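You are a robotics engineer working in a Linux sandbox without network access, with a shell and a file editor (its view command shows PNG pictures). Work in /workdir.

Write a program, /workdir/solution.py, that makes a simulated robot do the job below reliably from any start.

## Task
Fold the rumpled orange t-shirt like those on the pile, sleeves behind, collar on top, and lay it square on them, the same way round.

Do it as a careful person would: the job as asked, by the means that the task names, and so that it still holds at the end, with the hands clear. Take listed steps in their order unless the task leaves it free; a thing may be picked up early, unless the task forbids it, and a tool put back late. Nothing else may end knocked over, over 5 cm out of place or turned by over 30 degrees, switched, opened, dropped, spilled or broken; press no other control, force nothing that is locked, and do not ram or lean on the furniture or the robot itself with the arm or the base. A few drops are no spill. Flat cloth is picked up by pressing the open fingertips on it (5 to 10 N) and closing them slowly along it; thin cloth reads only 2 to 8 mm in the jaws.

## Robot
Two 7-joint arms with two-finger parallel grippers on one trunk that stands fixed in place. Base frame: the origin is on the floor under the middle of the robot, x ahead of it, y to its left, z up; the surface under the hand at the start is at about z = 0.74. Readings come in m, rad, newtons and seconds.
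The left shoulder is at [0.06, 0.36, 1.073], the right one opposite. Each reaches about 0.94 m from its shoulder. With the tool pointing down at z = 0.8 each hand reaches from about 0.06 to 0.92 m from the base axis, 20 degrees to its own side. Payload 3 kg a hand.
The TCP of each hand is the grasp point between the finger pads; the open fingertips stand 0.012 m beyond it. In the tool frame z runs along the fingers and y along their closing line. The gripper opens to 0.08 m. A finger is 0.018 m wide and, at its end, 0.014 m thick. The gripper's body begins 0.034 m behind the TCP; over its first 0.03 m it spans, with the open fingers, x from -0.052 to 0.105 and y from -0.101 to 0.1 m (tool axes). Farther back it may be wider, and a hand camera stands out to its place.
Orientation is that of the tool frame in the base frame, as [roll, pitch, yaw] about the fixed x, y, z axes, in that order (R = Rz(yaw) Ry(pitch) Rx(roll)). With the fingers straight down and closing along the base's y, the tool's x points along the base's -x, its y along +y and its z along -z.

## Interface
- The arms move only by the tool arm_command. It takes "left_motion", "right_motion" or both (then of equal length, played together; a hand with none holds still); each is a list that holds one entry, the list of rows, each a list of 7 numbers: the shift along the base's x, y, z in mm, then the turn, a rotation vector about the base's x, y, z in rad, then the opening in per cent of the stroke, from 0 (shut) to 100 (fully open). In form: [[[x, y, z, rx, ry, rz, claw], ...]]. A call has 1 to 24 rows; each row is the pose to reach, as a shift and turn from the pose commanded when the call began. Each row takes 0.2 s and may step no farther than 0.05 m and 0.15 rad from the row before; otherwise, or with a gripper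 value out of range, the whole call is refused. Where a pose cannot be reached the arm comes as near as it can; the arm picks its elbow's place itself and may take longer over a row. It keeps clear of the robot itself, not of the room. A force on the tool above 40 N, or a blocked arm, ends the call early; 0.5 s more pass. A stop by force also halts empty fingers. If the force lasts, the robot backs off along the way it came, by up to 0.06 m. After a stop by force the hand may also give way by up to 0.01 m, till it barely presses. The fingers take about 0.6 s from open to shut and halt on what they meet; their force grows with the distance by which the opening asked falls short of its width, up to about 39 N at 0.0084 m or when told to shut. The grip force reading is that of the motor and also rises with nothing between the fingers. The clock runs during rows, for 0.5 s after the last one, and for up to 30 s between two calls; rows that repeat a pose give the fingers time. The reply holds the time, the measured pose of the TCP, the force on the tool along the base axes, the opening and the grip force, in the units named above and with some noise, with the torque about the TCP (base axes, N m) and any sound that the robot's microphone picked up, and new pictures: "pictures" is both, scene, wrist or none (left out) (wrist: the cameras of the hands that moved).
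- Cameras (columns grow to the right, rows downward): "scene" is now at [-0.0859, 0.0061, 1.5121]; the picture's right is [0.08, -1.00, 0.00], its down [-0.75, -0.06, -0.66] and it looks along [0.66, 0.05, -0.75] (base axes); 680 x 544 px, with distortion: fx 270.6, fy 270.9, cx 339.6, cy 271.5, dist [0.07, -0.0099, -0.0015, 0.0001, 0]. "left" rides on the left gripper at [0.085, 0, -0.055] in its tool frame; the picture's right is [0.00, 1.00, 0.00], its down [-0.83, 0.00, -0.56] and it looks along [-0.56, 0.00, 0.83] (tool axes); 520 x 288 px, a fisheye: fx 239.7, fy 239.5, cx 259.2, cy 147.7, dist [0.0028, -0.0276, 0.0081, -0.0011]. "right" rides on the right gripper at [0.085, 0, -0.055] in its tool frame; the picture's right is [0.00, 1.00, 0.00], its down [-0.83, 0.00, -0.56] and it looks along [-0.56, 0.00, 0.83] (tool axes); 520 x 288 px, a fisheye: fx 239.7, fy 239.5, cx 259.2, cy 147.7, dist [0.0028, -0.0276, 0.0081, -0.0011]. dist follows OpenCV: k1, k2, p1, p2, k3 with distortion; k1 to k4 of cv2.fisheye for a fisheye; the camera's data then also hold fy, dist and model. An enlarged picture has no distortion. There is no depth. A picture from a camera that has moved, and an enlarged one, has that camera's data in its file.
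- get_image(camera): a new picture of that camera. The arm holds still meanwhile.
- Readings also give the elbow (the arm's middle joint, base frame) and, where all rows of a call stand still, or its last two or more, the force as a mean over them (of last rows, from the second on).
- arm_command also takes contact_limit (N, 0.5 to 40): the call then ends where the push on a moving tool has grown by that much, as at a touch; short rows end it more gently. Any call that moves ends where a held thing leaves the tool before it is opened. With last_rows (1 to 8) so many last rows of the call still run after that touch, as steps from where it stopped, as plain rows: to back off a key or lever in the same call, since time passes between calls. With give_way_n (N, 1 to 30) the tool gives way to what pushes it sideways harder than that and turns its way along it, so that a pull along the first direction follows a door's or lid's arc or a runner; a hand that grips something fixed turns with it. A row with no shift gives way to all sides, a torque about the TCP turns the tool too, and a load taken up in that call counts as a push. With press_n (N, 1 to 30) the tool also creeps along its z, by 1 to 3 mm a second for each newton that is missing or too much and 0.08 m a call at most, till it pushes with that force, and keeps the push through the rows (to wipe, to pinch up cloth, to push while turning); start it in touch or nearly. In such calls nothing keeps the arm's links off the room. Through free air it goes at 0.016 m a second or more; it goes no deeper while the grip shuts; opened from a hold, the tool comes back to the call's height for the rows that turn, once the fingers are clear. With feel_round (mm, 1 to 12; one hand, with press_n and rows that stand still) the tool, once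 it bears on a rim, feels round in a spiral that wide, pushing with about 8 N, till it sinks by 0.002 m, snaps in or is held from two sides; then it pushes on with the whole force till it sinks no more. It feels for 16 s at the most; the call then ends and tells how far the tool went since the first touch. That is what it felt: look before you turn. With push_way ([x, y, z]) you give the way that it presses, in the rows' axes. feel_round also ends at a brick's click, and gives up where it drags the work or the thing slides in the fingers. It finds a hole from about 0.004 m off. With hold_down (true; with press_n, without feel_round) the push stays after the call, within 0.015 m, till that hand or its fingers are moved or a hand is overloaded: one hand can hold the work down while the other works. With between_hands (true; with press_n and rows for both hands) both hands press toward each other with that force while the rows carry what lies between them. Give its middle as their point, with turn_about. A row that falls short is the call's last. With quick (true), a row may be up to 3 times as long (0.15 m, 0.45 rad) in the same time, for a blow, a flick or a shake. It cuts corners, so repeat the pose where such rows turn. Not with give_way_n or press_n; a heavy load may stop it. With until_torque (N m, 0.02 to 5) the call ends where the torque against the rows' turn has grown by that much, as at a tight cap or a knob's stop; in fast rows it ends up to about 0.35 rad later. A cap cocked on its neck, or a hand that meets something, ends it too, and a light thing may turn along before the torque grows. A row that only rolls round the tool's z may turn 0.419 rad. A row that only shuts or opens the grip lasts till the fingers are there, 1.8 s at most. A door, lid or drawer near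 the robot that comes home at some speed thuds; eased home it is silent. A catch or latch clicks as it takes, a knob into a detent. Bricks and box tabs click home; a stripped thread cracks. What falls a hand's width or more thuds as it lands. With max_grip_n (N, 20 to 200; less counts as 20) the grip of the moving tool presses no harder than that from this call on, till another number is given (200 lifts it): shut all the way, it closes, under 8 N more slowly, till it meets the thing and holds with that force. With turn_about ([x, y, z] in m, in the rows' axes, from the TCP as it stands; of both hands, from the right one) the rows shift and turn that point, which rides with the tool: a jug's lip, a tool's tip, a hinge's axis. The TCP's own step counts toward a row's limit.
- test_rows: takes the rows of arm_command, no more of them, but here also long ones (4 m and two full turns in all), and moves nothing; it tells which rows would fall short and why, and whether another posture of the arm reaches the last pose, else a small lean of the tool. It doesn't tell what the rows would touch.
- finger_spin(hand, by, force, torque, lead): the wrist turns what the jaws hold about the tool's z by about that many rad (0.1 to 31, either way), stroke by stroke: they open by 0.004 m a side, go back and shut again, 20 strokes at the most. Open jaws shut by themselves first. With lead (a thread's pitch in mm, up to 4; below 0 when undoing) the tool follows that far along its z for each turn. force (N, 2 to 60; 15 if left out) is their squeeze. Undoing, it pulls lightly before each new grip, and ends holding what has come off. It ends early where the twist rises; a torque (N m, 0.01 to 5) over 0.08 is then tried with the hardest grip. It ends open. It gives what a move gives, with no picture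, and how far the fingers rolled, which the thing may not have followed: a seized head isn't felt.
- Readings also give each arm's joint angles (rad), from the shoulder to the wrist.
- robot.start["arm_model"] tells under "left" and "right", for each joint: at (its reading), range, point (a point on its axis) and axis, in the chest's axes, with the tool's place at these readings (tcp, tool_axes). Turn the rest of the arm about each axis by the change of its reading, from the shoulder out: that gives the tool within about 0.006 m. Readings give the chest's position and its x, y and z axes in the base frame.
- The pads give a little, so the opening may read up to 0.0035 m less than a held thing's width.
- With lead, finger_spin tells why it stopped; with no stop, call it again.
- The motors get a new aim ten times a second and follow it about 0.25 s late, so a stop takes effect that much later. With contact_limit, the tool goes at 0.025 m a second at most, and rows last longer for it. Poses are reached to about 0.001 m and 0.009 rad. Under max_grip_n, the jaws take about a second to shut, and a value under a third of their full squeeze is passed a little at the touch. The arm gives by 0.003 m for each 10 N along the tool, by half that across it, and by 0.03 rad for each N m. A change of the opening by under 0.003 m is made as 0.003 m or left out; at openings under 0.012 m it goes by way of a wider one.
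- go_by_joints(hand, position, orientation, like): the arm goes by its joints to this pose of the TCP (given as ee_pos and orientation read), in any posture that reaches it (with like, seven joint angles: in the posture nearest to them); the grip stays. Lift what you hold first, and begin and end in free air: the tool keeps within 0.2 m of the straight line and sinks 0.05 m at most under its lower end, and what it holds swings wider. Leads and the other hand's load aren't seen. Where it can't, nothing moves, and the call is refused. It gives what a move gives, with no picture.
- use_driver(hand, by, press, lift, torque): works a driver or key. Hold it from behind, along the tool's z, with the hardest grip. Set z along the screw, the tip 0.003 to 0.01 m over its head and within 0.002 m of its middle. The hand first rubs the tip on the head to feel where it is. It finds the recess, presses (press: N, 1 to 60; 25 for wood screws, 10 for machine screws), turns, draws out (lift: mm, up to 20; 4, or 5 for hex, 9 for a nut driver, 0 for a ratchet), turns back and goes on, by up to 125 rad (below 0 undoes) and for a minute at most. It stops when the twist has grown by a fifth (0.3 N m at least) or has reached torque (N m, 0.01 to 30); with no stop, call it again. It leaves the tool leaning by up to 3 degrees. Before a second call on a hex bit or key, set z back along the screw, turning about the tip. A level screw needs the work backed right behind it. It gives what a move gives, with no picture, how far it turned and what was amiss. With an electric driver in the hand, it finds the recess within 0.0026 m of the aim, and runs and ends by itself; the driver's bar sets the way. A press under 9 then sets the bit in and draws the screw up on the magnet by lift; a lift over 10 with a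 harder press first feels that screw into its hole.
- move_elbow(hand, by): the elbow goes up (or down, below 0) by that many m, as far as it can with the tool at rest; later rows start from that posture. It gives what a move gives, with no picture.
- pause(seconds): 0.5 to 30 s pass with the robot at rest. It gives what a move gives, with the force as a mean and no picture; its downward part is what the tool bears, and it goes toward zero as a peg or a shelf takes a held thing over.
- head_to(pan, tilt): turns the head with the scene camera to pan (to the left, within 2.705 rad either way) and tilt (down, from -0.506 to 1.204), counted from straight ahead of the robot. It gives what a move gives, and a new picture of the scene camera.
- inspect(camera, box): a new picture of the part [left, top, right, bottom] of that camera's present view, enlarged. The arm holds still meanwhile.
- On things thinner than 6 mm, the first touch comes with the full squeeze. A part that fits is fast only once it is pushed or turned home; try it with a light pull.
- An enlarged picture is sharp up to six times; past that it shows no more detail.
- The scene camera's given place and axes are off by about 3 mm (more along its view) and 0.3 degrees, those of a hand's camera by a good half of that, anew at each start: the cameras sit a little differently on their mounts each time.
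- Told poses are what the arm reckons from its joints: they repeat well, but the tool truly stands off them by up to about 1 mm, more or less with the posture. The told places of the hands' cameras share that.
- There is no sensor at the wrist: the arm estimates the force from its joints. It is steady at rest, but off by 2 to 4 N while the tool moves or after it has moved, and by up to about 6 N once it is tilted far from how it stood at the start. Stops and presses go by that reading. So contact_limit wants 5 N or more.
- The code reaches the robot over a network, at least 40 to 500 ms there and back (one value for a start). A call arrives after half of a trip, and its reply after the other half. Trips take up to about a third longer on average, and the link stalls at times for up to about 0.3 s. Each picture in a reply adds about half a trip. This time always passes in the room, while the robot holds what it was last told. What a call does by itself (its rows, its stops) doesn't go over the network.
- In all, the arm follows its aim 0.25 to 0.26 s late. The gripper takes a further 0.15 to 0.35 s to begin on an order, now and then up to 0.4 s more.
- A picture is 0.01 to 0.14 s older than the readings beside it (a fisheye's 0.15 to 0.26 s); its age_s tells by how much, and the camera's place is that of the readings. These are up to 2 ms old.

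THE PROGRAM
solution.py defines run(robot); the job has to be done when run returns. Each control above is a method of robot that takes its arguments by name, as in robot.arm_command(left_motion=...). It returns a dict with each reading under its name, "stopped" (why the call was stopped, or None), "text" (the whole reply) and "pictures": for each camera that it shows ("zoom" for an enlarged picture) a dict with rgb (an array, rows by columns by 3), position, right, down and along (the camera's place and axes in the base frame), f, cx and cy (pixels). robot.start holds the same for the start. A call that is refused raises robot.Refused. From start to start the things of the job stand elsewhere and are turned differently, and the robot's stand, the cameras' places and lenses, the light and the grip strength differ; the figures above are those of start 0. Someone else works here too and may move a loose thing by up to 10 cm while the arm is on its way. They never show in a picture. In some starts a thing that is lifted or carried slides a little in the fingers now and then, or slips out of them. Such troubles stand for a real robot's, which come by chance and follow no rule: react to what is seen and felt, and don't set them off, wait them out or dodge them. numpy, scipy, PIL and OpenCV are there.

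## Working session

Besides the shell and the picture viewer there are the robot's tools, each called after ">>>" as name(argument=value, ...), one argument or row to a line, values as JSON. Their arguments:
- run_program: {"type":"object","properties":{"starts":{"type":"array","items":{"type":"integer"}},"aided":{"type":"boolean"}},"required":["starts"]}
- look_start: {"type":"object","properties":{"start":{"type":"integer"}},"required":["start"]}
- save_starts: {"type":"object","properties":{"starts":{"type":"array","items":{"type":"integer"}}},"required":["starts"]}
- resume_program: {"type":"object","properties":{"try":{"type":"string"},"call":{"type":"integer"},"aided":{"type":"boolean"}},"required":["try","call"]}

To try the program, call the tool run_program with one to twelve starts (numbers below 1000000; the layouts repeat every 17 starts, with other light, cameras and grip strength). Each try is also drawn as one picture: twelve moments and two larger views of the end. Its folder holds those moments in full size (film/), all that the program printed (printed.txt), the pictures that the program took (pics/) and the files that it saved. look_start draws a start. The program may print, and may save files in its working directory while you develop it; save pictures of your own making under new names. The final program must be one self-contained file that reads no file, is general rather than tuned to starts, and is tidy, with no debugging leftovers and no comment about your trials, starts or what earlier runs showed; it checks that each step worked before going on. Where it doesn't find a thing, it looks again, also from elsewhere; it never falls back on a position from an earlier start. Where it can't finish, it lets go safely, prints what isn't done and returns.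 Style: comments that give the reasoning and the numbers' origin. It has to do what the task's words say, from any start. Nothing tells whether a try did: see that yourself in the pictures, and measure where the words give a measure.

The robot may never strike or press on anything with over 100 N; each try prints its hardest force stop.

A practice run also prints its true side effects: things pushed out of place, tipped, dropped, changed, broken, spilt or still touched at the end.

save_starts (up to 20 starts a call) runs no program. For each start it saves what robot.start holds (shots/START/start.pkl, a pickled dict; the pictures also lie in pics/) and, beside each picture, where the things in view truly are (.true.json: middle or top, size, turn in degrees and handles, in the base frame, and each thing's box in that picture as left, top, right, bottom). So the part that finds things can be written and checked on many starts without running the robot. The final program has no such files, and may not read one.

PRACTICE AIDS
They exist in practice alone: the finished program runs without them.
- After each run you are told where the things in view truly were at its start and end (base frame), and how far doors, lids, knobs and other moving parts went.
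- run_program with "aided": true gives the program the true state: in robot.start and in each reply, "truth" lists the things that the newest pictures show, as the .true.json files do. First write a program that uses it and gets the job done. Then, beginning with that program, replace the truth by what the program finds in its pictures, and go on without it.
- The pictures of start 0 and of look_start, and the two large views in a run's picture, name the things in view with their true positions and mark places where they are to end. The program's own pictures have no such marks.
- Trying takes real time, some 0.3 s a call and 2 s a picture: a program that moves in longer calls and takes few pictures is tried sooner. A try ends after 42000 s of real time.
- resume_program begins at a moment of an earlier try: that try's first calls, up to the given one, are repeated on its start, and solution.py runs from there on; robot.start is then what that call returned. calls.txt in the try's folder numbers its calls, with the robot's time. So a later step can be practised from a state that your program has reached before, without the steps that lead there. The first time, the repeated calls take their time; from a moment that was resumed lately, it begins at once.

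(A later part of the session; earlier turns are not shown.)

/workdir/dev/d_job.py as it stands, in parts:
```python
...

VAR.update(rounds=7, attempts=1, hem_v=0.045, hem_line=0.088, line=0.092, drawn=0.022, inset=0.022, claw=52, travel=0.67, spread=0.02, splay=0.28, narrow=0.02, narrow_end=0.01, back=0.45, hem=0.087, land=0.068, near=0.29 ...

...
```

```bash
cd /workdir; cat dev/b_eyes.py
```

```text
# ---------------------------------------------------------------- pictures

def project(cam, points):
    rel = np.asarray(points, float) - cam["position"]
    depth = np.maximum(rel @ cam["along"], 1e-3)
    x, y = rel @ cam["right"] / depth, rel @ cam["down"] / depth
    k = cam.get("dist")
    if k is not None and cam.get("model") == "fisheye":
        r = np.hypot(x, y) + 1e-9
        t = np.arctan(r)
        grow = t * (1 + k[0] * t**2 + k[1] * t**4 + k[2] * t**6 + k[3] * t**8) / r
        x, y = x * grow, y * grow
    elif k is not None:
        r2 = np.minimum(x * x + y * y, 4.0)
        grow = 1 + k[0] * r2 + k[1] * r2**2 + k[4] * r2**3
        x, y = (x * grow + 2 * k[2] * x * y + k[3] * (r2 + 2 * x * x),
                y * grow + k[2] * (r2 + 2 * y * y) + 2 * k[3] * x * y)
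    return np.stack([cam["f"] * x + cam["cx"], cam.get("fy", cam["f"]) * y + cam["cy"]], -1)


class Plan:
    """A picture redrawn as a map of the level plane at z: rows run along x, columns along y."""

    def __init__(self, cam, z, low, high, cell=0.0015):
        self.cam, self.z, self.low, self.cell = cam, z, np.array(low, float), cell
        xs, ys = (np.arange(a, b, cell) for a, b in zip(low, high))
        self.xy = np.stack(np.meshgrid(xs, ys, indexing="ij"), -1)
        uv = project(cam, np.dstack([self.xy, np.full(self.xy.shape[:2], z)])).astype(np.float32)
        self.seen = ((uv > 1) & (uv < np.array(cam["rgb"].shape[1::-1]) - 2)).all(-1)
        self.rgb = cv2.remap(cam["rgb"], uv[..., 0], uv[..., 1], cv2.INTER_LINEAR)
        # A ratio hardly depends on the light: about 0.35 on the cloth, under 0.08 on table and print.
        soft = cv2.GaussianBlur(self.rgb.astype(np.float32), (0, 0), 0.8)
        self.orange = (soft[..., 0] - soft[..., 1]) / (soft[..., 0] + soft[..., 1] + 12) > 0.17

    def read(self, grid, xy):
        ij = (np.atleast_2d(xy) - self.low) / self.cell
        return ndimage.map_coordinates(np.asarray(grid, np.float32), np.moveaxis(ij, -1, 0), order=1, mode="nearest")

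    def inside(self, corners):
        """The cells within the convex hull of these points."""
        hull = cv2.convexHull(np.round((corners - self.low) / self.cell).astype(np.int32)[:, ::-1].copy())
        return cv2.fillConvexPoly(np.zeros(self.orange.shape, np.uint8), hull, 1) > 0

    def shading(self):
        """How much lighter or darker the cloth is than its surroundings, as a share; NaN off the cloth."""
        cloth = ndimage.binary_erosion(self.orange, iterations=3)
        light = np.log(self.rgb[..., 0] + 10.0) * cloth
        # Creases are about 1 cm wide: wider than the grain, narrower than the changes of the light.
        fine, coarse = (ndimage.gaussian_filter(light, width / self.cell)
                        / (ndimage.gaussian_filter(cloth * 1.0, width / self.cell) + 1e-6) for width in (0.002, 0.009))
        return np.where(cloth, fine - coarse, np.nan)

    def shapes(self, within=True):
        """The orange patches of over 40 square cm, largest first."""
        return self.outlines(self.orange & within)

    def outlines(self, mask):
        mask = ndimage.binary_opening(ndimage.binary_fill_holes(mask))
        labels, count = ndimage.label(mask)
        sizes = np.bincount(labels.ravel())[1:] * self.cell**2
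        return [Shape(self, labels == k + 1) for k in np.argsort(-sizes) if sizes[k] > 0.004]


def sampled(line, step=0.008):
    line = np.asarray(line, float)
    run = np.r_[0, np.cumsum(np.linalg.norm(np.diff(line, axis=0), axis=1))]
    spots = np.linspace(0, run[-1], int(run[-1] / step) + 1)
    return np.stack([np.interp(spots, run, line[:, k]) for k in (0, 1)], -1)


def mirrored(half):
    return np.vstack([np.array(half)[::-1] * [-1, 1], half])


# The shirt's cut, measured on it lying flat: u across from its middle, v from the hem to the collar.
NECK_BASE = np.array([0.061, 0.423])
SLEEVE_TIP = np.array([0.257, 0.325])
HEM_CORNER = np.array([0.158, 0.0])
LENGTH = 0.435
SLEEVE_V = 0.305     # the middle of a sleeve's outer edge
PRINT_RADIUS = 0.044
COLLAR = sampled(mirrored([(0, 0.42), (0.018, 0.421), (0.034, 0.425), (0.049, 0.433), NECK_BASE, (0.08, 0.414)]), 0.003)
HEM = sampled(mirrored([HEM_CORNER, (0.16, 0.12)]))
CUT = mirrored([HEM_CORNER, (0.161, 0.25), (0.2, 0.249), SLEEVE_TIP, (0.144, 0.392), (0.049, LENGTH)])
# Places that must be covered with cloth where that piece of the outline is what it seems.
BELOW_COLLAR = mirrored([(0.03, 0.39), (0.07, 0.38), (0.05, 0.35)])
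ABOVE_HEM = mirrored([(0.05, 0.04), (0.12, 0.06), (0.05, 0.14)])


class Spot(NamedTuple):
    """A point on the cloth's edge, and the way from there into the cloth."""
    xy: np.ndarray
    inward: np.ndarray
    pointed: bool = True


class Shape:
    """An outline on a plan, with each place's signed distance from it (below zero inside)."""

    def __init__(self, plan, mask):
        self.plan, self.mask = plan, mask
        self.points = plan.xy[mask]
        self.centre = self.points.mean(0)
        self.area = mask.sum() * plan.cell**2
        rims, _ = cv2.findContours(mask.astype(np.uint8), cv2.RETR_EXTERNAL, cv2.CHAIN_APPROX_NONE)
        rim = plan.low + max(rims, key=len)[:, 0, ::-1] * plan.cell
        self.rim = sampled(ndimage.gaussian_filter1d(np.vstack([rim, rim[:1]]), 1.5, axis=0, mode="wrap"), 0.003)[:-1]
        outside, inside = ndimage.distance_transform_edt(~mask), ndimage.distance_transform_edt(mask)
        self.field = ndimage.gaussian_filter(np.where(mask, 0.5 - inside, outside - 0.5), 0.8) * plan.cell

    def beyond(self, xy):
        return self.plan.read(self.field, xy)

    def spot(self, xy):
        """The outline's nearest point, facing the cloth within 5 cm of it."""
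        edge = self.rim[np.argmin(np.linalg.norm(self.rim - xy, axis=1))]
        return Spot(edge, unit(self.points[np.linalg.norm(self.points - edge, axis=1) < 0.05].mean(0) - edge))

    def tip(self, toward):
        return self.spot(self.rim[np.argmax(self.rim @ toward)])

    def edge(self, frame, side, v):
        """The outline's outermost point at v; side is the sign of u."""
        uv = frame.own(self.rim)
        level = abs(uv[:, 1] - v) < max(0.005, abs(uv[:, 1] - v).min() + 0.001)
        return Spot(frame.place([side * (side * uv[level, 0]).max(), v]), -side * normal(way(frame.angle)), False)

    def print_centre(self):
        """The middle of the pale print, or None. It may run over a fold, so the hull bounds it."""
        plan = self.plan
        depth = ndimage.distance_transform_edt(plan.inside(self.rim)) * plan.cell
        labels, _ = ndimage.label(~plan.orange & (depth > 0.004), np.ones((3, 3)))
        for label in np.argsort(-np.bincount(labels.ravel())[1:])[:4] + 1:
            patch = ndimage.binary_fill_holes(labels == label)
            border = ndimage.binary_dilation(patch) & ~patch
            # Cloth borders the print nearly all round; bare table in a bay of the outline has an open side.
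            if patch.sum() * plan.cell**2 > PRINT_RADIUS**2 and plan.orange[border].mean() > 0.75:
                return plan.xy[patch].mean(0)
        return None

    def box(self):
        """The smallest rectangle round it, as a frame at its middle with v the long way, and its size."""
        centre, size, degrees = cv2.minAreaRect(self.rim.astype(np.float32))
        angle = math.radians(degrees) + (math.pi / 2 if size[1] > size[0] else 0)
        return Frame(np.array(centre), angle), np.sort(size)

    def fill(self):
        """The share of that rectangle which its hull covers."""
        return self.plan.inside(self.rim).sum() * self.plan.cell**2 / np.prod(self.box()[1])

    def matches(self, line, covered, keep=5):
        """The best places of a piece of the cut on this outline, as (mean misfit, frame)."""
        middle = line.mean(0)

        def misfit(places):
            c, s = np.cos(places[..., 2:3]), np.sin(places[..., 2:3])

            def beyond(uv):
                u, v = (uv - middle).T
                return self.beyond(np.stack([places[..., 0:1] + v * c - u * s, places[..., 1:2] + v * s + u * c], -1))
            return np.concatenate([beyond(line), np.maximum(beyond(covered), 0)], -1)

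        # Try one point of the piece on every part of the rim at every turn, then refine the best.
        anchor = line[np.argmin(abs(line[:, 0]))] - middle
        turns = np.arange(0, 2 * math.pi, 0.1)
        spots = self.rim[::2, None] - anchor[0] * normal(way(turns)).T - anchor[1] * way(turns).T
        places = np.dstack([spots, np.broadcast_to(turns, spots.shape[:2])]).reshape(-1, 3)
        cost = np.minimum(np.abs(misfit(places)), 0.02).mean(-1)
        found = []
        for _ in range(keep):
            first = places[np.argmin(cost)]
            cost[(np.linalg.norm(places[:, :2] - first[:2], axis=1) < 0.03) & (abs(wrap(places[:, 2] - first[2])) < 0.4)] = 1
            fit = optimize.least_squares(lambda p: misfit((first + p - 1)[None])[0], np.ones(3), loss="soft_l1",
                                         f_scale=0.003, x_scale=[0.01, 0.01, 0.05], diff_step=5e-4, max_nfev=25)
            best = first + fit.x - 1
            frame = Frame(best[:2], float(wrap(best[2])))
            found.append((float(np.abs(fit.fun).sum() / len(line)), frame._replace(origin=frame.place(-middle))))
        return sorted(found, key=lambda f: f[0])

    def hem_corners(self):
        """Both corners of every edge that looks like the hem lying free, with the sides running up from it."""
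        found = []
        for misfit, frame in self.matches(HEM, ABOVE_HEM):
            DEV("   hem", round(misfit * 1000, 1)) if misfit < 0.006 else 0  #DEV
            if misfit < 0.0042:
                corners = [self.tip(unit(frame.place([side, -1]) - frame.origin)) for side in (1, -1)]
                near = [frame.place(HEM_CORNER * [side, 1]) for side in (1, -1)]
                found.append([c if dist(c.xy, xy) < 0.03 else self.spot(xy) for c, xy in zip(corners, near)])
        return found

    def flat_frame(self):
        """The shirt's frame, where the hem and the collar lie as far apart and as square as they are cut."""
        misfit, hem = self.matches(HEM, ABOVE_HEM)[0]
        # A corner that lies folded under makes the hem's misfit about 4 mm.
        for notch, collar in self.matches(COLLAR, BELOW_COLLAR) if misfit < 0.0032 else []:
            neck = collar.place([0, LENGTH])
            u, v = hem.own(neck)
            DEV("   flat", round(misfit * 1000, 1), round(notch * 1000, 1), np.round([u, v, wrap(collar.angle - hem.angle)], 3))  #DEV
            if notch < 0.0033 and abs(u) < 0.03 and -0.008 < v - LENGTH < 0.025 and abs(wrap(collar.angle - hem.angle)) < 0.12:
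                return Frame(hem.origin, heading(neck - hem.origin))
        return None


class Table(NamedTuple):
    near: float
    far: float
    right: float
    left: float

    def room(self, xy):
        """How far points lie within the edges."""
        x, y = np.moveaxis(np.asarray(xy), -1, 0)
        return np.minimum(np.minimum(x - self.near, self.far - x), np.minimum(y - self.right, self.left - y))

    def clears(self, pose):
        """Walls may stand right at the far and left edges: the whole hand keeps 3 cm from them."""
        body = np.vstack([pose.body(), pose.pos])
        return body[:, 0].max() < self.far - 0.03 and body[:, 1].max() < self.left - 0.03


def find_table(cam):
    """The light table top stands square to the robot; its edges are the steepest steps in brightness."""
    plan = Plan(cam, TOLD_TOP, (0.1, -1.0), (1.3, 1.0), 0.004)
    light = plan.rgb[..., 1].astype(float)
    xs, ys = plan.xy[:, 0, 0], plan.xy[0, :, 1]
    # Medians along each edge pass over the arms and the shirts.
    rise = np.median(ndimage.gaussian_filter(light, 1.2, order=(1, 0))[:, abs(ys) < 0.4], axis=1)
    near = xs[np.argmax(np.where(xs < 0.6, rise, 0))]
    far = xs[np.argmin(np.where(xs > near + 0.4, rise, 0))]
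    rise = np.median(ndimage.gaussian_filter(light, 1.2, order=(0, 1))[(xs > near + 0.1) & (xs < far)], axis=0)
    return Table(near, far, ys[np.argmax(np.where(ys < -0.3, rise, 0))], ys[np.argmin(np.where(ys > 0.3, rise, 0))])


class Folded(NamedTuple):
    """A folded shirt seen from above: its frame (at its middle, v toward the collar), width and length,
    top, print, outline, and how strongly its chest is shaded."""
    frame: Frame
    size: np.ndarray
    top: float
    print_at: np.ndarray
    rim: np.ndarray
    shading: float

    def corners(self, margin=0.0):
        return self.frame.place(mirrored([(1, 1), (1, -1)]) * (self.size / 2 + margin))

    def beyond(self, xy):
        """How far points lie outside its rectangle."""
        return (abs(self.frame.own(xy)) - self.size / 2).max(-1)

    def moved(self, frame):
        return self._replace(frame=frame, print_at=frame.place(self.frame.own(self.print_at)))


class Eyes:
    """The cameras. The scene camera's told place is corrected against a hand's camera."""

    def __init__(self, robot):
        self.robot = robot
        self.offset = np.zeros(3)
        self.scene = None
        self.turn(0.0)

    def turn(self, pan):
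        """Looking 50 degrees down, the head has the whole table in view."""
        self.scene = self.robot.head_to(pan=pan, tilt=0.87)["pictures"]["scene"]

    def corrected(self, cam):
        return {**cam, "position": np.asarray(cam["position"]) + self.offset}

    def take(self, camera):
        reply = self.robot.get_image(camera=camera)
        _truth(reply)  #DEV
        cam = reply["pictures"][camera]
        return self.corrected(cam) if camera == "scene" else cam

    def enlarged(self, z, low, high):
        """A plan of this part of the table, from an enlarged scene picture."""
        uv = project(self.corrected(self.scene), [(x, y, z) for x in (low[0], high[0]) for y in (low[1], high[1])])
        limit = np.array(self.scene["rgb"].shape[1::-1]) - 1
        box = np.r_[np.clip(uv.min(0), 0, limit), np.clip(uv.max(0), 0, limit)]
        reply = self.robot.inspect(camera="scene", box=[int(v) for v in box])
        _truth(reply)  #DEV
        return Plan(self.corrected(reply["pictures"]["zoom"]), z, low, high)
```

```bash
cd /workdir; cat dev/c_hands.py; cat dev/build.sh
```

```text
# ---------------------------------------------------------------- the workplace

def choose_site(table, pile):
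    """Where the flat shirt is to lie, as a frame at its collar with v toward the hem, and that place's cost."""
    x, y, angle = (g.ravel() for g in np.meshgrid(table.near + np.arange(0.012, 0.3, 0.01), np.arange(-0.15, 0.4, 0.01),
                                                  np.arange(-0.6, 0.61, 0.1)))

    def place(u, v):
        return np.stack([x + v * np.cos(angle) - u * np.sin(angle), y + v * np.sin(angle) + u * np.cos(angle)], -1)

    cost = 0.15 * abs(angle) + 0.15 * abs(y - 0.1) + 0.1 * x
    for u, v in CUT:
        room = table.room(place(u, LENGTH - v))
        cost += 0.2 * over(0.03 - room) + 10 * over(0.01 - room) + 10 * over(0.05 - pile.beyond(place(u, LENGTH - v)))
    for hand in HANDS:
        def far(u, v):
            return stretch(hand, place(SIDE[hand] * u, v))

        # The hands work at the collar, shoulders and sleeves, and out to the hem and a little beyond.
        for u, v in ((0.07, 0.02), (0.125, 0.05), (0.26, 0.08)):
            cost += 10 * over(CRAMPED + 0.015 - far(u, v))
        # Near its sixth joint's end, an arm that holds the shoulders swings its elbow aside.
        cost += 2 * over(CRAMPED + 0.04 - far(0.08, 0.03))
        cost += 3 * over(far(0.125, 0.48) - 0.89) + over(far(0.14, 0.42) - 0.76) + 2 * over(far(-0.045, 0.11) - 0.76)
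        cost += 10 * over(place(SIDE[hand] * 0.14, 0.42)[:, 0] + 0.15 - table.far)
        # A hand at a sleeve's tip spans 0.1 m to the side.
        beside = place(SIDE[hand] * 0.35, 0.11)
        cost += 1 * over(0.02 - pile.beyond(beside)) + 10 * over(beside[:, 1] + 0.04 - table.left)
    best = np.argmin(cost)
    return Frame(np.array([x[best], y[best]]), float(angle[best])), cost[best]


class Grip(NamedTuple):
    """A hand's pose with its open fingertips on the table, and the way into the cloth along its jaws."""
    pose: Pose
    inward: np.ndarray
    cost: float


class Worker:
    """Looking at the table, and picking up and putting down cloth."""

    def __init__(self, robot):
        self.arms = Arms(robot)
        self.eyes = Eyes(robot)
        self.table = find_table(self.eyes.scene)
        self.top = TOLD_TOP
        self.pile = None
        self.home = None     # the frame where the pile belongs
        self.siding = None   # the frame where the pile waits while the shirt is spread out
        self.site = None

    def above(self, xy, height):
        """The TCP's place with the fingertips so high over the table."""
        return at(xy, self.top + TIP + height)

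    def park(self, hands=HANDS, first=()):
        """Raises the hands out of the scene camera's view, well away from the walls."""
        arms = self.arms
        aside = {"left": min(0.38, self.table.left - 0.17), "right": -0.38}
        last = {**arms.pose, **(first[-1] if first else {})}
        # Hands that are close together draw apart as they rise, and keep their lean till then.
        spread = 0.04 if dist(last["left"].pos, last["right"].pos) < 0.3 else 0.0
        rise = {h: arms.aim(h, at(last[h].pos + [0, SIDE[h] * spread, 0], max(last[h].pos[2] + spread, self.top + 0.16)),
                            claw=last[h].claw, lean=last[h].lean) for h in hands}
        parked = {h: arms.aim(h, [0.55, aside[h], self.top + 0.36], -SIDE[h] * 0.5, 45) for h in hands}
        if first or any(dist(parked[h].pos, arms.pose[h].pos) > 0.02 for h in hands):
            arms.move(*first, rise, parked)
        for hand in hands:
            arms.untwist(hand)

    # ------------------------------------------------------------ looking

    def survey(self):
        self.park()
        for pan in (-0.3, 0.3, None):
            wide = self.overview()
            piles = [s for s in wide.shapes() if s.print_centre() is not None and s.fill() > 0.92]
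            if piles:
                break
            if pan is None:
                raise GiveUp("no pile of folded shirts is in view")
            self.eyes.turn(pan)
        self.table = find_table(wide.cam)
        self.feel_table(wide)
        self.pile = self.measure_folded(piles[0].box()[0], self.top + 0.04)
        self.park(["right"])
        # A hand's camera is near and well mounted, so its view of the print corrects the scene camera.
        seen = self.eyes.enlarged(self.pile.top, self.pile.print_at - 0.1, self.pile.print_at + 0.1).shapes()
        if seen and seen[0].print_centre() is not None:
            self.eyes.offset += at(self.pile.print_at - seen[0].print_centre(), 0)
        self.home = self.pile.frame
        self.plan_room()
        DEV("survey", np.round(self.table, 3), self.top, self.eyes.offset.round(4))  #DEV

    def plan_room(self):
        """Chooses the site. The pile makes way to the right only where the site would else be much worse."""
        plans = []
        for length in (0.0, 0.1, 0.14, 0.18):
            pile = self.pile.moved(self.home.slid(-length, 0))
            site, cost = choose_site(self.table, pile)
            if length:
                cost += 0.06 + 0.1 * length + 10 * over(0.03 - self.table.room(pile.corners()).min())
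                cost += 10 * over(CRAMPED - stretch("right", self.home.place([pile.size[0] / 2, 0])))
            plans.append((cost, pile.frame, site))
        DEV("plans", [(round(float(c), 3), s.origin.round(2).tolist(), round(s.angle, 1)) for c, _, s in plans])  #DEV
        _, self.siding, self.site = min(plans, key=lambda plan: plan[0])

    def feel_table(self, wide):
        """Learns the table's height at a bare spot, by a touch as gentle as that on cloth."""
        arms = self.arms
        bare = ndimage.distance_transform_edt(~wide.orange) * wide.cell > 0.14
        bare &= (self.table.room(wide.xy) > 0.16) & (stretch("left", wide.xy) > CRAMPED + 0.05)
        spots = wide.xy[bare]
        xy = spots[np.argmin(np.linalg.norm(spots - (0.55, 0.25), axis=1))]
        arms.move(*({"left": arms.aim("left", self.above(xy, height), claw=45)} for height in (0.15, 0.025)))
        for _ in range(4):
            # A hard top needs a slower approach than a press makes through free air.
            arms.try_move({"left": arms.pose["left"].shifted(-UP * 0.036), "step": 0.0015}, contact_limit=5)
            self.press(["left"], 8)
            if arms.force("left") > 5:
                self.top = arms.pose["left"].pos[2] - TIP
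                return self.park(["left"])
        raise GiveUp("the hand feels no table")

    def overview(self):
        t = self.table
        return Plan(self.eyes.take("scene"), self.top + 0.003, (t.near - 0.04, t.right), (t.far - 0.015, t.left), 0.004)

    def follow_pile(self, cam):
        """Notices from its print whether someone has moved the pile."""
        pile = self.pile
        plan = Plan(cam, pile.top, pile.print_at - 0.2, pile.print_at + 0.2, 0.003)
        pale = ndimage.binary_closing(ndimage.binary_fill_holes(plan.orange) & ~plan.orange, iterations=3)
        labels, count = ndimage.label(pale)
        patches = [plan.xy[labels == k] for k in range(1, count + 1)]
        shifts = [p.mean(0) - pile.print_at for p in patches if len(p) * plan.cell**2 > 2 * PRINT_RADIUS**2]
        shift = min(shifts, key=np.linalg.norm, default=np.zeros(2))
        if 0.015 < np.linalg.norm(shift) < 0.13:
            DEV("PILE MOVED", shift)  #DEV
            self.pile = pile.moved(pile.frame._replace(origin=pile.frame.origin + shift))
            self.home = self.home._replace(origin=self.home.origin + shift)
            self.plan_room()

    def beside_pile(self, plan):
        """The cells that the pile neither covers nor hides from this camera."""
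        eye, corners = plan.cam["position"], self.pile.corners(0.012)
        cast = eye[:2] + (corners - eye[:2]) * (eye[2] - plan.z) / (eye[2] - self.pile.top)
        return ~plan.inside(np.vstack([corners, cast]))

    def look(self):
        """The shirt's outline on the table."""
        for pan in (-0.3, 0.3, None):
            wide = self.overview()
            self.follow_pile(wide.cam)
            shapes = wide.shapes(self.beside_pile(wide))
            if shapes:
                plan = self.eyes.enlarged(wide.z, shapes[0].points.min(0) - 0.04, shapes[0].points.max(0) + 0.04)
                shapes = plan.shapes(self.beside_pile(plan) & (self.table.room(plan.xy) > -0.04))
            if shapes:
                KEEP("look", cam=plan.cam, lo=plan.low, hi=plan.xy[-1, -1], site=tuple(self.site))  #DEV
                return shapes[0]
            if pan is not None:
                self.eyes.turn(pan)
        raise GiveUp("the shirt isn't on the table")

    def viewpoints(self, hand, places, z):
        """Poses with the hand's camera 0.38 m over each place, or as nearly as it reaches; none if it doesn't."""
        now = self.arms.pose[hand].yaw
        options = [(math.inf, [])]
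        for yaw in now + np.arange(-3.6, 3.7, 0.2):
            for slant in (0.0, 0.2, 0.4):
                # The part of the view that the fingers leave free looks 0.42 rad off the tool's axis.
                pose = Pose(np.zeros(3), yaw, -way(yaw) * (0.42 - slant), 100)
                back = at(way(yaw) * 0.38 * math.tan(slant), 0) + pose.rotation().apply([0.085, 0, -0.055])
                poses = [pose.shifted(at(xy, z + 0.38) - back) for xy in places]
                if all(reaches(hand, p.pos, p.lean) and wrist_room(hand, p.pos, yaw) > 0.3 and self.table.clears(p)
                       and stretch(hand, p.pos) > CRAMPED for p in poses):
                    # The view is wide along the jaws' line, so the places should lie along that.
                    options.append((abs(yaw - now) + 10 * slant + 15 * abs(way(yaw) @ (places[0] - places[-1])), poses))
        return min(options, key=lambda o: o[0])[1]

    def look_down(self, hand, places, z):
        poses = self.viewpoints(hand, places, z)
        if not poses:
            raise Mishap("a hand's camera can't be brought over the cloth")
        if dist(self.arms.pose[hand].pos, poses[-1].pos) < dist(self.arms.pose[hand].pos, poses[0].pos):
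            poses.reverse()
        cams = []
        for pose in poses:
            # The repeated pose lets the arm settle, since the picture is older than the reading.
            self.arms.move({hand: pose}, {hand: pose})
            cams.append(self.eyes.take(hand))
        return cams

    def measure_folded(self, near, top):
        """Measures a folded shirt near a frame from over each of its sides, where height doesn't shift that side."""
        xy = near.origin
        cams = self.look_down("right", near.place([(0.095, 0), (-0.095, 0)]), top)
        KEEP("folded", cam=cams[0], cams=cams, lo=xy - 0.2, hi=xy + 0.2)  #DEV

        def nearest(shapes):
            shape = min(shapes, key=lambda s: dist(s.centre, xy), default=None)
            if shape is None or shape.print_centre() is None:
                raise Mishap("no print shows on top of the folded shirt")
            return shape

        # The print's parallax gives the height.
        eyes = np.array([cam["position"] for cam in cams])
        rays = [nearest(Plan(cam, top, xy - 0.2, xy + 0.2).shapes()).print_centre() - cam["position"][:2] for cam in cams]
        base = (eyes[1] - eyes[0])[:2]
        top = eyes[:, 2].mean() - base @ (rays[0] - rays[1]) / dist(*rays)**2 * (eyes[:, 2].mean() - top)
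        plans = [Plan(cam, top, xy - 0.2, xy + 0.2) for cam in cams]
        first_half = (plans[0].xy - xy) @ base < 0
        shape = nearest(plans[0].outlines(np.where(first_half, plans[0].orange, plans[1].orange)))
        frame, _ = shape.box()
        # The print lies toward the fold, so the collar is at the other end.
        print_at = shape.print_centre()
        turns = wrap(frame.angle + np.arange(4) * math.pi / 2)
        frame = frame._replace(angle=float(min(turns, key=lambda a: way(a) @ (print_at - frame.origin))))
        chest = (abs(frame.own(plans[0].xy)) < 0.073).all(-1)
        shading = float(np.nanstd([plan.shading()[chest] for plan in plans]))
        size = np.ptp(frame.own(shape.rim), axis=0)
        DEV("folded", frame.origin.round(3), round(math.degrees(frame.angle), 1), size.round(3), "top", round(top, 3), "print", frame.own(print_at).round(3), "fill", round(shape.fill(), 3), "shading", round(shading, 3), _PILE[0])  #DEV
        return Folded(frame, size, float(top), print_at, shape.rim, shading)

    # ------------------------------------------------------------ handling cloth

    def grips(self, hand, spot, turn=0.0, askew=1.6, rise=0.0):
        """The ways for a hand to pinch at a spot, best first.

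        The jaws close toward the cloth, one fingertip on it and one just off its edge; at most
        `askew` rad off that line where reach or walls demand it. The wrist keeps room for `turn`.
        """
        found = []
        for off in np.arange(-1.5, 1.6, 0.3):
            # Across a pointed tip, the fingers must stand farther in to find cloth under them.
            xy = spot.xy + spot.inward * (0.016 + (0.014 if spot.pointed else -0.004) * abs(math.sin(off)))
            if abs(off) > askew + 0.01 or stretch(hand, xy) < CRAMPED - 0.02 or self.table.room(xy) < 0.005:
                continue
            closing = heading(spot.inward) + off
            for yaw in closing + (np.arange(-3, 4) + 0.5) * math.pi:
                if min(wrist_room(hand, xy, yaw), wrist_room(hand, xy, yaw + turn)) < 0.55:
                    continue
                # Only a lean about the closing line keeps both fingertips down; the camera's side has less room.
                ahead = way(yaw) @ outward(hand, xy) > 0
                lean = lean_to_reach(hand, self.above(xy, rise), way(yaw) * (1 if ahead else -1), 0.33 if ahead else 0.6)
                if lean is None:
                    continue
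                size = np.linalg.norm(lean)
                pose = Pose(self.above(xy, rise + tilt_rise(size)), yaw, lean, 45)
                if self.table.clears(pose) and self.clears_pile(pose):
                    cost = abs(off) + 2 * size + 0.1 * abs(yaw + turn + SIDE[hand] * 0.7)
                    found.append(Grip(pose, way(closing) * math.cos(off), cost))
        return sorted(found, key=lambda g: g.cost)

    def clears_pile(self, pose):
        """The underside of the gripper's body is hardly higher over the table than the pile is."""
        under = pose.body()[::2]
        rim = np.vstack([np.linspace(a, b, 8) for a in under for b in under])
        return not ((self.pile.beyond(rim[:, :2]) < 0.005) & (rim[:, 2] < self.pile.top)).any()

    def grip_pair(self, spots, **options):
        """The best grips of both hands at two spots, the left hand at the left one; None if there are none."""
        spots = sorted(spots, key=lambda s: -s.xy[1])
        lefts, rights = (self.grips(hand, spot, **options) for hand, spot in zip(HANDS, spots))
        pairs = sorted(((a, b) for a in lefts for b in rights), key=lambda p: p[0].cost + p[1].cost)
        return next((dict(zip(HANDS, pair)) for pair in pairs if apart(pair[0].pose, pair[1].pose)), None)

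    def press(self, hands, force, rows=4):
        self.arms.move({**{h: self.arms.pose[h] for h in hands}, "rows": rows}, press_n=force, push_way=[0, 0, -1])

    def pinch(self, grips, thick=0.003):
        """Takes hold of the cloth. A hand that comes up empty tries once more, farther in."""
        if not grips:
            raise Mishap("the cloth is out of the hands' reach")
        arms = self.arms
        high = {h: g.pose.shifted(UP * 0.13) for h, g in grips.items()}
        self.close_on(grips, thick, {h: arms.aim(h, p.pos, p.yaw, p.claw, p.lean) for h, p in high.items()})
        for hand, grip in grips.items():
            if not arms.holds(hand):
                DEV("   REPINCH", hand)  #DEV
                again = grip._replace(pose=grip.pose.shifted(at(grip.inward * 0.008, 0)))
                self.close_on({hand: again}, thick, {hand: again.pose.shifted(UP * (thick + 0.025)), "rows": 4})
        self.check_held(grips)

    def close_on(self, grips, thick, approach):
        """Presses the open fingertips on the cloth with 8 N and closes them along it."""
        arms = self.arms

        def raised(height):
            return {h: g.pose.shifted(UP * height) for h, g in grips.items()}

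        arms.move(approach, raised(thick + 0.025), {**raised(thick + 0.004), "rows": 2})
        self.press(grips, 8)
        if min(arms.force(h) for h in grips) < 5:
            self.press(grips, 8)
        felt = {h: arms.pose[h].pos[2] - g.pose.pos[2] for h, g in grips.items()}
        DEV("   thickness", {h: round(1000 * float(v), 1) for h, v in felt.items()}, {h: round(float(g.cost), 2) for h, g in grips.items()})  #DEV
        # Jaws that shut while they bear on the bare table jam, so there the push is taken off first.
        ready = {h: arms.pose[h].shifted(UP * (0.003 if felt[h] < 0.0007 else 0)) for h in grips}
        # Going inward while closing, the outer finger does most of the travel and the cloth stays put.
        shut = {h: ready[h].shifted(at(g.inward * 0.009, 0))._replace(claw=0) for h, g in grips.items()}
        arms.move(*([ready] if min(felt.values()) < 0.0007 else []), {**shut, "rows": 4}, {**shut, "rows": 4})
        if any(arms.reading[h + "_grip_force"] < 5 for h in grips):
            arms.move({h: arms.pose[h] for h in grips})

    def carry(self, *stages):
        """Moves with cloth in the jaws, and checks that it is still there."""
        self.arms.move(*stages)
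        self.check_held([h for h in HANDS if h in stages[-1]])

    def check_held(self, hands):
        if not all(self.arms.holds(h) for h in hands):
            raise Mishap("the cloth isn't in the jaws")

    def let_go(self, hands, sweep=(0.0, 0.0)):
        """Opens just wide enough to free the cloth, waits for the fingers, and parks."""
        opened = {h: self.arms.pose[h].shifted(UP * 0.0025)._replace(claw=35) for h in hands}
        swept = {h: p.shifted(at(sweep, 0.02)) for h, p in opened.items()}
        # After a sweep the cloth may lie on the fingers, so they go straight up before they draw apart.
        lifted = {h: p.shifted(UP * (0.04 if any(sweep) else 0)) for h, p in swept.items()}
        self.park(hands, [opened, {**opened, "rows": 4}, {**swept, "rows": 3}, lifted])


#!/bin/bash
cd /workdir/dev
cat a_head.py log.py b_eyes.py c_hands.py d_job.py "$@" > ../solution.py
```

```bash
cd /workdir; sed -i 's/VAR.update(rounds=7, attempts=1,/VAR.update(rounds=12, attempts=2,/' dev/d_job.py; dev/build.sh; python3 -c "import solution"; rm -f full.txt; nproc
```

```text
2
```

>>> run_program(
  starts=[73,76,77,79,80,81,82,83,84,85,86,87],
  aided=true,
)

```text
start 73: the program ran to its end; ended at 505 s after 223 calls; force stops 0; side effects: none; picture: runs/037_start73/film.png
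truly, at the start (base frame, m): orange t-shirt middle [0.55, -0.072, 0.768], its own corners (two of the hem, then the upper outer ends) [[0.52, -0.13, 0.742], [0.612, -0.119, 0.742], [0.644, -0.094, 0.741], [0.461, -0.099, 0.741]], the middle of its top edge [0.589, 0.022, 0.742], 20% lying open; folded orange t-shirt middle [0.585, -0.509, 0.771], turned -113.0 degrees; folded orange t-shirt middle [0.584, -0.501, 0.75], turned -115.0 degrees
truly, at the end (base frame, m): orange t-shirt middle [0.59, -0.505, 0.795], its own corners (two of the hem, then the upper outer ends) [[0.654, -0.524, 0.789], [0.639, -0.548, 0.792], [0.601, -0.576, 0.794], [0.672, -0.461, 0.793]], the middle of its top edge [0.695, -0.55, 0.78], 27% lying open; folded orange t-shirt middle [0.586, -0.509, 0.771], turned -115.0 degrees; folded orange t-shirt middle [0.583, -0.503, 0.75], turned -116.0 degrees

start 76: the program ran to its end; ended at 254 s after 117 calls; force stops 0; side effects: none; picture: runs/037_start76/film.png
truly, at the start (base frame, m): orange t-shirt middle [0.527, 0.013, 0.768], its own corners (two of the hem, then the upper outer ends) [[0.511, -0.051, 0.742], [0.598, -0.02, 0.742], [0.624, 0.012, 0.741], [0.446, -0.034, 0.741]], the middle of its top edge [0.544, 0.113, 0.742], 20% lying open; folded orange t-shirt middle [0.568, -0.41, 0.771], turned -95.0 degrees; folded orange t-shirt middle [0.567, -0.411, 0.75], turned -98.0 degrees
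truly, at the end (base frame, m): orange t-shirt middle [0.557, -0.414, 0.795], its own corners (two of the hem, then the upper outer ends) [[0.646, -0.409, 0.793], [0.637, -0.445, 0.793], [0.605, -0.478, 0.79], [0.598, -0.338, 0.794]], the middle of its top edge [0.663, -0.416, 0.793], 27% lying open; folded orange t-shirt middle [0.569, -0.413, 0.771], turned -96.0 degrees; folded orange t-shirt middle [0.567, -0.417, 0.75], turned -97.0 degrees

start 77: the program ran to its end; ended at 512 s after 246 calls; force stops 0; side effects: none; picture: runs/037_start77/film.png
truly, at the start (base frame, m): orange t-shirt middle [0.537, 0.023, 0.768], its own corners (two of the hem, then the upper outer ends) [[0.498, -0.03, 0.742], [0.59, -0.033, 0.742], [0.626, -0.014, 0.741], [0.444, 0.01, 0.741]], the middle of its top edge [0.59, 0.11, 0.742], 20% lying open; folded orange t-shirt middle [0.461, -0.435, 0.771], turned -99.0 degrees; folded orange t-shirt middle [0.459, -0.437, 0.75], turned -102.0 degrees
truly, at the end (base frame, m): orange t-shirt middle [0.492, 0.038, 0.752], its own corners (two of the hem, then the upper outer ends) [[0.564, 0.219, 0.742], [0.547, 0.091, 0.756], [0.513, -0.172, 0.745], [0.441, 0.245, 0.749]], the middle of its top edge [0.581, 0.045, 0.742], 42% lying open; folded orange t-shirt middle [0.463, -0.436, 0.771], turned -101.0 degrees; folded orange t-shirt middle [0.46, -0.441, 0.75], turned -102.0 degrees
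Not done: the shirt could not be spread out

start 79: the program ran to its end; ended at 365 s after 149 calls; force stops 0; side effects: none; picture: runs/037_start79/film.png
truly, at the start (base frame, m): orange t-shirt middle [0.589, -0.114, 0.768], its own corners (two of the hem, then the upper outer ends) [[0.582, -0.179, 0.742], [0.663, -0.137, 0.742], [0.685, -0.103, 0.741], [0.515, -0.171, 0.741]], the middle of its top edge [0.594, -0.013, 0.742], 20% lying open; folded orange t-shirt middle [0.639, -0.432, 0.771], turned -84.0 degrees; folded orange t-shirt middle [0.639, -0.425, 0.75], turned -86.0 degrees
truly, at the end (base frame, m): orange t-shirt middle [0.632, -0.433, 0.795], its own corners (two of the hem, then the upper outer ends) [[0.725, -0.404, 0.793], [0.716, -0.451, 0.798], [0.676, -0.515, 0.788], [0.635, -0.346, 0.795]], the middle of its top edge [0.738, -0.411, 0.786], 26% lying open; folded orange t-shirt middle [0.639, -0.433, 0.771], turned -87.0 degrees; folded orange t-shirt middle [0.64, -0.429, 0.75], turned -87.0 degrees

start 80: the program ran to its end; ended at 496 s after 233 calls; force stops 0; side effects: none; picture: runs/037_start80/film.png
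truly, at the start (base frame, m): orange t-shirt middle [0.605, 0.096, 0.768], its own corners (two of the hem, then the upper outer ends) [[0.575, 0.038, 0.742], [0.666, 0.048, 0.742], [0.699, 0.073, 0.741], [0.516, 0.069, 0.741]], the middle of its top edge [0.645, 0.19, 0.742], 20% lying open; folded orange t-shirt middle [0.525, -0.298, 0.771], turned -93.0 degrees; folded orange t-shirt middle [0.523, -0.298, 0.75], turned -96.0 degrees
truly, at the end (base frame, m): orange t-shirt middle [0.499, 0.125, 0.752], its own corners (two of the hem, then the upper outer ends) [[0.428, -0.116, 0.742], [0.472, 0.024, 0.749], [0.436, 0.313, 0.754], [0.56, 0.146, 0.741]], the middle of its top edge [0.546, 0.248, 0.746], 46% lying open; folded orange t-shirt middle [0.524, -0.298, 0.771], turned -96.0 degrees; folded orange t-shirt middle [0.521, -0.302, 0.75], turned -97.0 degrees
Not done: the shirt could not be spread out

start 81: the program ran to its end; ended at 275 s after 129 calls; force stops 0; side effects: none; picture: runs/037_start81/film.png
truly, at the start (base frame, m): orange t-shirt middle [0.55, 0.085, 0.768], its own corners (two of the hem, then the upper outer ends) [[0.526, 0.024, 0.742], [0.616, 0.044, 0.742], [0.646, 0.071, 0.741], [0.464, 0.049, 0.741]], the middle of its top edge [0.58, 0.182, 0.742], 20% lying open; folded orange t-shirt middle [0.496, -0.284, 0.771], turned -78.0 degrees; folded orange t-shirt middle [0.495, -0.275, 0.75], turned -81.0 degrees
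truly, at the end (base frame, m): orange t-shirt middle [0.489, -0.288, 0.794], its own corners (two of the hem, then the upper outer ends) [[0.574, -0.226, 0.791], [0.582, -0.3, 0.791], [0.538, -0.356, 0.789], [0.485, -0.194, 0.795]], the middle of its top edge [0.591, -0.279, 0.792], 27% lying open; folded orange t-shirt middle [0.496, -0.284, 0.771], turned -78.0 degrees; folded orange t-shirt middle [0.495, -0.275, 0.75], turned -81.0 degrees

start 82: the program ran to its end; ended at 495 s after 213 calls; force stops 0; side effects: none; picture: runs/037_start82/film.png
truly, at the start (base frame, m): orange t-shirt middle [0.477, 0.05, 0.768], its own corners (two of the hem, then the upper outer ends) [[0.462, -0.014, 0.742], [0.548, 0.018, 0.742], [0.574, 0.05, 0.741], [0.397, 0.002, 0.741]], the middle of its top edge [0.493, 0.15, 0.742], 20% lying open; folded orange t-shirt middle [0.458, -0.356, 0.771], turned -115.0 degrees; folded orange t-shirt middle [0.456, -0.347, 0.75], turned -117.0 degrees
truly, at the end (base frame, m): orange t-shirt middle [0.553, 0.064, 0.747], its own corners (two of the hem, then the upper outer ends) [[0.718, 0.253, 0.742], [0.786, -0.051, 0.751], [0.506, -0.171, 0.742], [0.463, 0.278, 0.756]], the middle of its top edge [0.503, 0.036, 0.746], 73% lying open; folded orange t-shirt middle [0.457, -0.355, 0.771], turned -117.0 degrees; folded orange t-shirt middle [0.454, -0.349, 0.75], turned -118.0 degrees
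Not done: the shirt could not be spread out

start 83: the program ran to its end; ended at 261 s after 124 calls; force stops 0; side effects: none; picture: runs/037_start83/film.png
truly, at the start (base frame, m): orange t-shirt middle [0.516, 0.04, 0.768], its own corners (two of the hem, then the upper outer ends) [[0.519, -0.025, 0.742], [0.593, 0.029, 0.742], [0.609, 0.067, 0.741], [0.452, -0.028, 0.741]], the middle of its top edge [0.504, 0.141, 0.742], 20% lying open; folded orange t-shirt middle [0.497, -0.405, 0.771], turned -109.0 degrees; folded orange t-shirt middle [0.495, -0.4, 0.75], turned -111.0 degrees
truly, at the end (base frame, m): orange t-shirt middle [0.494, -0.403, 0.794], its own corners (two of the hem, then the upper outer ends) [[0.582, -0.407, 0.789], [0.561, -0.451, 0.791], [0.514, -0.452, 0.797], [0.547, -0.34, 0.791]], the middle of its top edge [0.594, -0.449, 0.783], 29% lying open; folded orange t-shirt middle [0.499, -0.407, 0.771], turned -110.0 degrees; folded orange t-shirt middle [0.497, -0.404, 0.75], turned -111.0 degrees

start 84: the program ran to its end; ended at 307 s after 132 calls; force stops 0; side effects: none; picture: runs/037_start84/film.png
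truly, at the start (base frame, m): orange t-shirt middle [0.428, -0.136, 0.768], its own corners (two of the hem, then the upper outer ends) [[0.402, -0.196, 0.742], [0.492, -0.18, 0.742], [0.523, -0.154, 0.741], [0.341, -0.168, 0.741]], the middle of its top edge [0.463, -0.04, 0.742], 20% lying open; folded orange t-shirt middle [0.411, -0.428, 0.771], turned -121.0 degrees; folded orange t-shirt middle [0.409, -0.42, 0.75], turned -124.0 degrees
truly, at the end (base frame, m): orange t-shirt middle [0.407, -0.414, 0.795], its own corners (two of the hem, then the upper outer ends) [[0.47, -0.444, 0.791], [0.465, -0.468, 0.796], [0.412, -0.509, 0.789], [0.477, -0.348, 0.801]], the middle of its top edge [0.491, -0.474, 0.783], 27% lying open; folded orange t-shirt middle [0.41, -0.426, 0.771], turned -124.0 degrees; folded orange t-shirt middle [0.407, -0.419, 0.75], turned -125.0 degrees

start 85: the program ran to its end; ended at 426 s after 189 calls; force stops 0; side effects: none; picture: runs/037_start85/film.png
truly, at the start (base frame, m): orange t-shirt middle [0.578, -0.022, 0.768], its own corners (two of the hem, then the upper outer ends) [[0.558, -0.084, 0.742], [0.646, -0.058, 0.742], [0.674, -0.029, 0.741], [0.494, -0.064, 0.741]], the middle of its top edge [0.601, 0.077, 0.742], 20% lying open; folded orange t-shirt middle [0.529, -0.428, 0.771], turned -58.0 degrees; folded orange t-shirt middle [0.525, -0.43, 0.75], turned -61.0 degrees
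truly, at the end (base frame, m): orange t-shirt middle [0.516, -0.437, 0.795], its own corners (two of the hem, then the upper outer ends) [[0.589, -0.382, 0.786], [0.603, -0.415, 0.789], [0.598, -0.463, 0.792], [0.483, -0.366, 0.793]], the middle of its top edge [0.602, -0.385, 0.787], 26% lying open; folded orange t-shirt middle [0.529, -0.432, 0.771], turned -60.0 degrees; folded orange t-shirt middle [0.526, -0.436, 0.75], turned -61.0 degrees

start 86: the program ran to its end; ended at 512 s after 238 calls; force stops 0; side effects: none; picture: runs/037_start86/film.png
truly, at the start (base frame, m): orange t-shirt middle [0.414, 0.098, 0.768], its own corners (two of the hem, then the upper outer ends) [[0.387, 0.038, 0.742], [0.478, 0.054, 0.742], [0.509, 0.081, 0.741], [0.326, 0.065, 0.741]], the middle of its top edge [0.447, 0.194, 0.742], 21% lying open; folded orange t-shirt middle [0.411, -0.374, 0.771], turned -57.0 degrees; folded orange t-shirt middle [0.406, -0.375, 0.75], turned -59.0 degrees
truly, at the end (base frame, m): orange t-shirt middle [0.515, 0.053, 0.747], its own corners (two of the hem, then the upper outer ends) [[0.629, -0.121, 0.742], [0.463, -0.152, 0.751], [0.561, 0.098, 0.753], [0.681, 0.142, 0.743]], the middle of its top edge [0.455, 0.262, 0.753], 68% lying open; folded orange t-shirt middle [0.411, -0.374, 0.771], turned -57.0 degrees; folded orange t-shirt middle [0.406, -0.375, 0.75], turned -59.0 degrees
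Not done: the shirt could not be spread out

start 87: the program ran to its end; ended at 533 s after 245 calls; force stops 0; side effects: none; picture: runs/037_start87/film.png
truly, at the start (base frame, m): orange t-shirt middle [0.529, -0.112, 0.768], its own corners (two of the hem, then the upper outer ends) [[0.507, -0.173, 0.742], [0.596, -0.151, 0.742], [0.625, -0.123, 0.741], [0.444, -0.15, 0.741]], the middle of its top edge [0.557, -0.014, 0.742], 20% lying open; folded orange t-shirt middle [0.582, -0.482, 0.771], turned -120.0 degrees; folded orange t-shirt middle [0.58, -0.473, 0.75], turned -123.0 degrees
truly, at the end (base frame, m): orange t-shirt middle [0.541, 0.001, 0.746], its own corners (two of the hem, then the upper outer ends) [[0.54, -0.112, 0.746], [0.526, -0.198, 0.742], [0.788, -0.016, 0.745], [0.393, 0.19, 0.754]], the middle of its top edge [0.618, 0.175, 0.742], 74% lying open; folded orange t-shirt middle [0.585, -0.48, 0.771], turned -122.0 degrees; folded orange t-shirt middle [0.582, -0.477, 0.75], turned -123.0 degrees
Not done: the shirt could not be spread out
```

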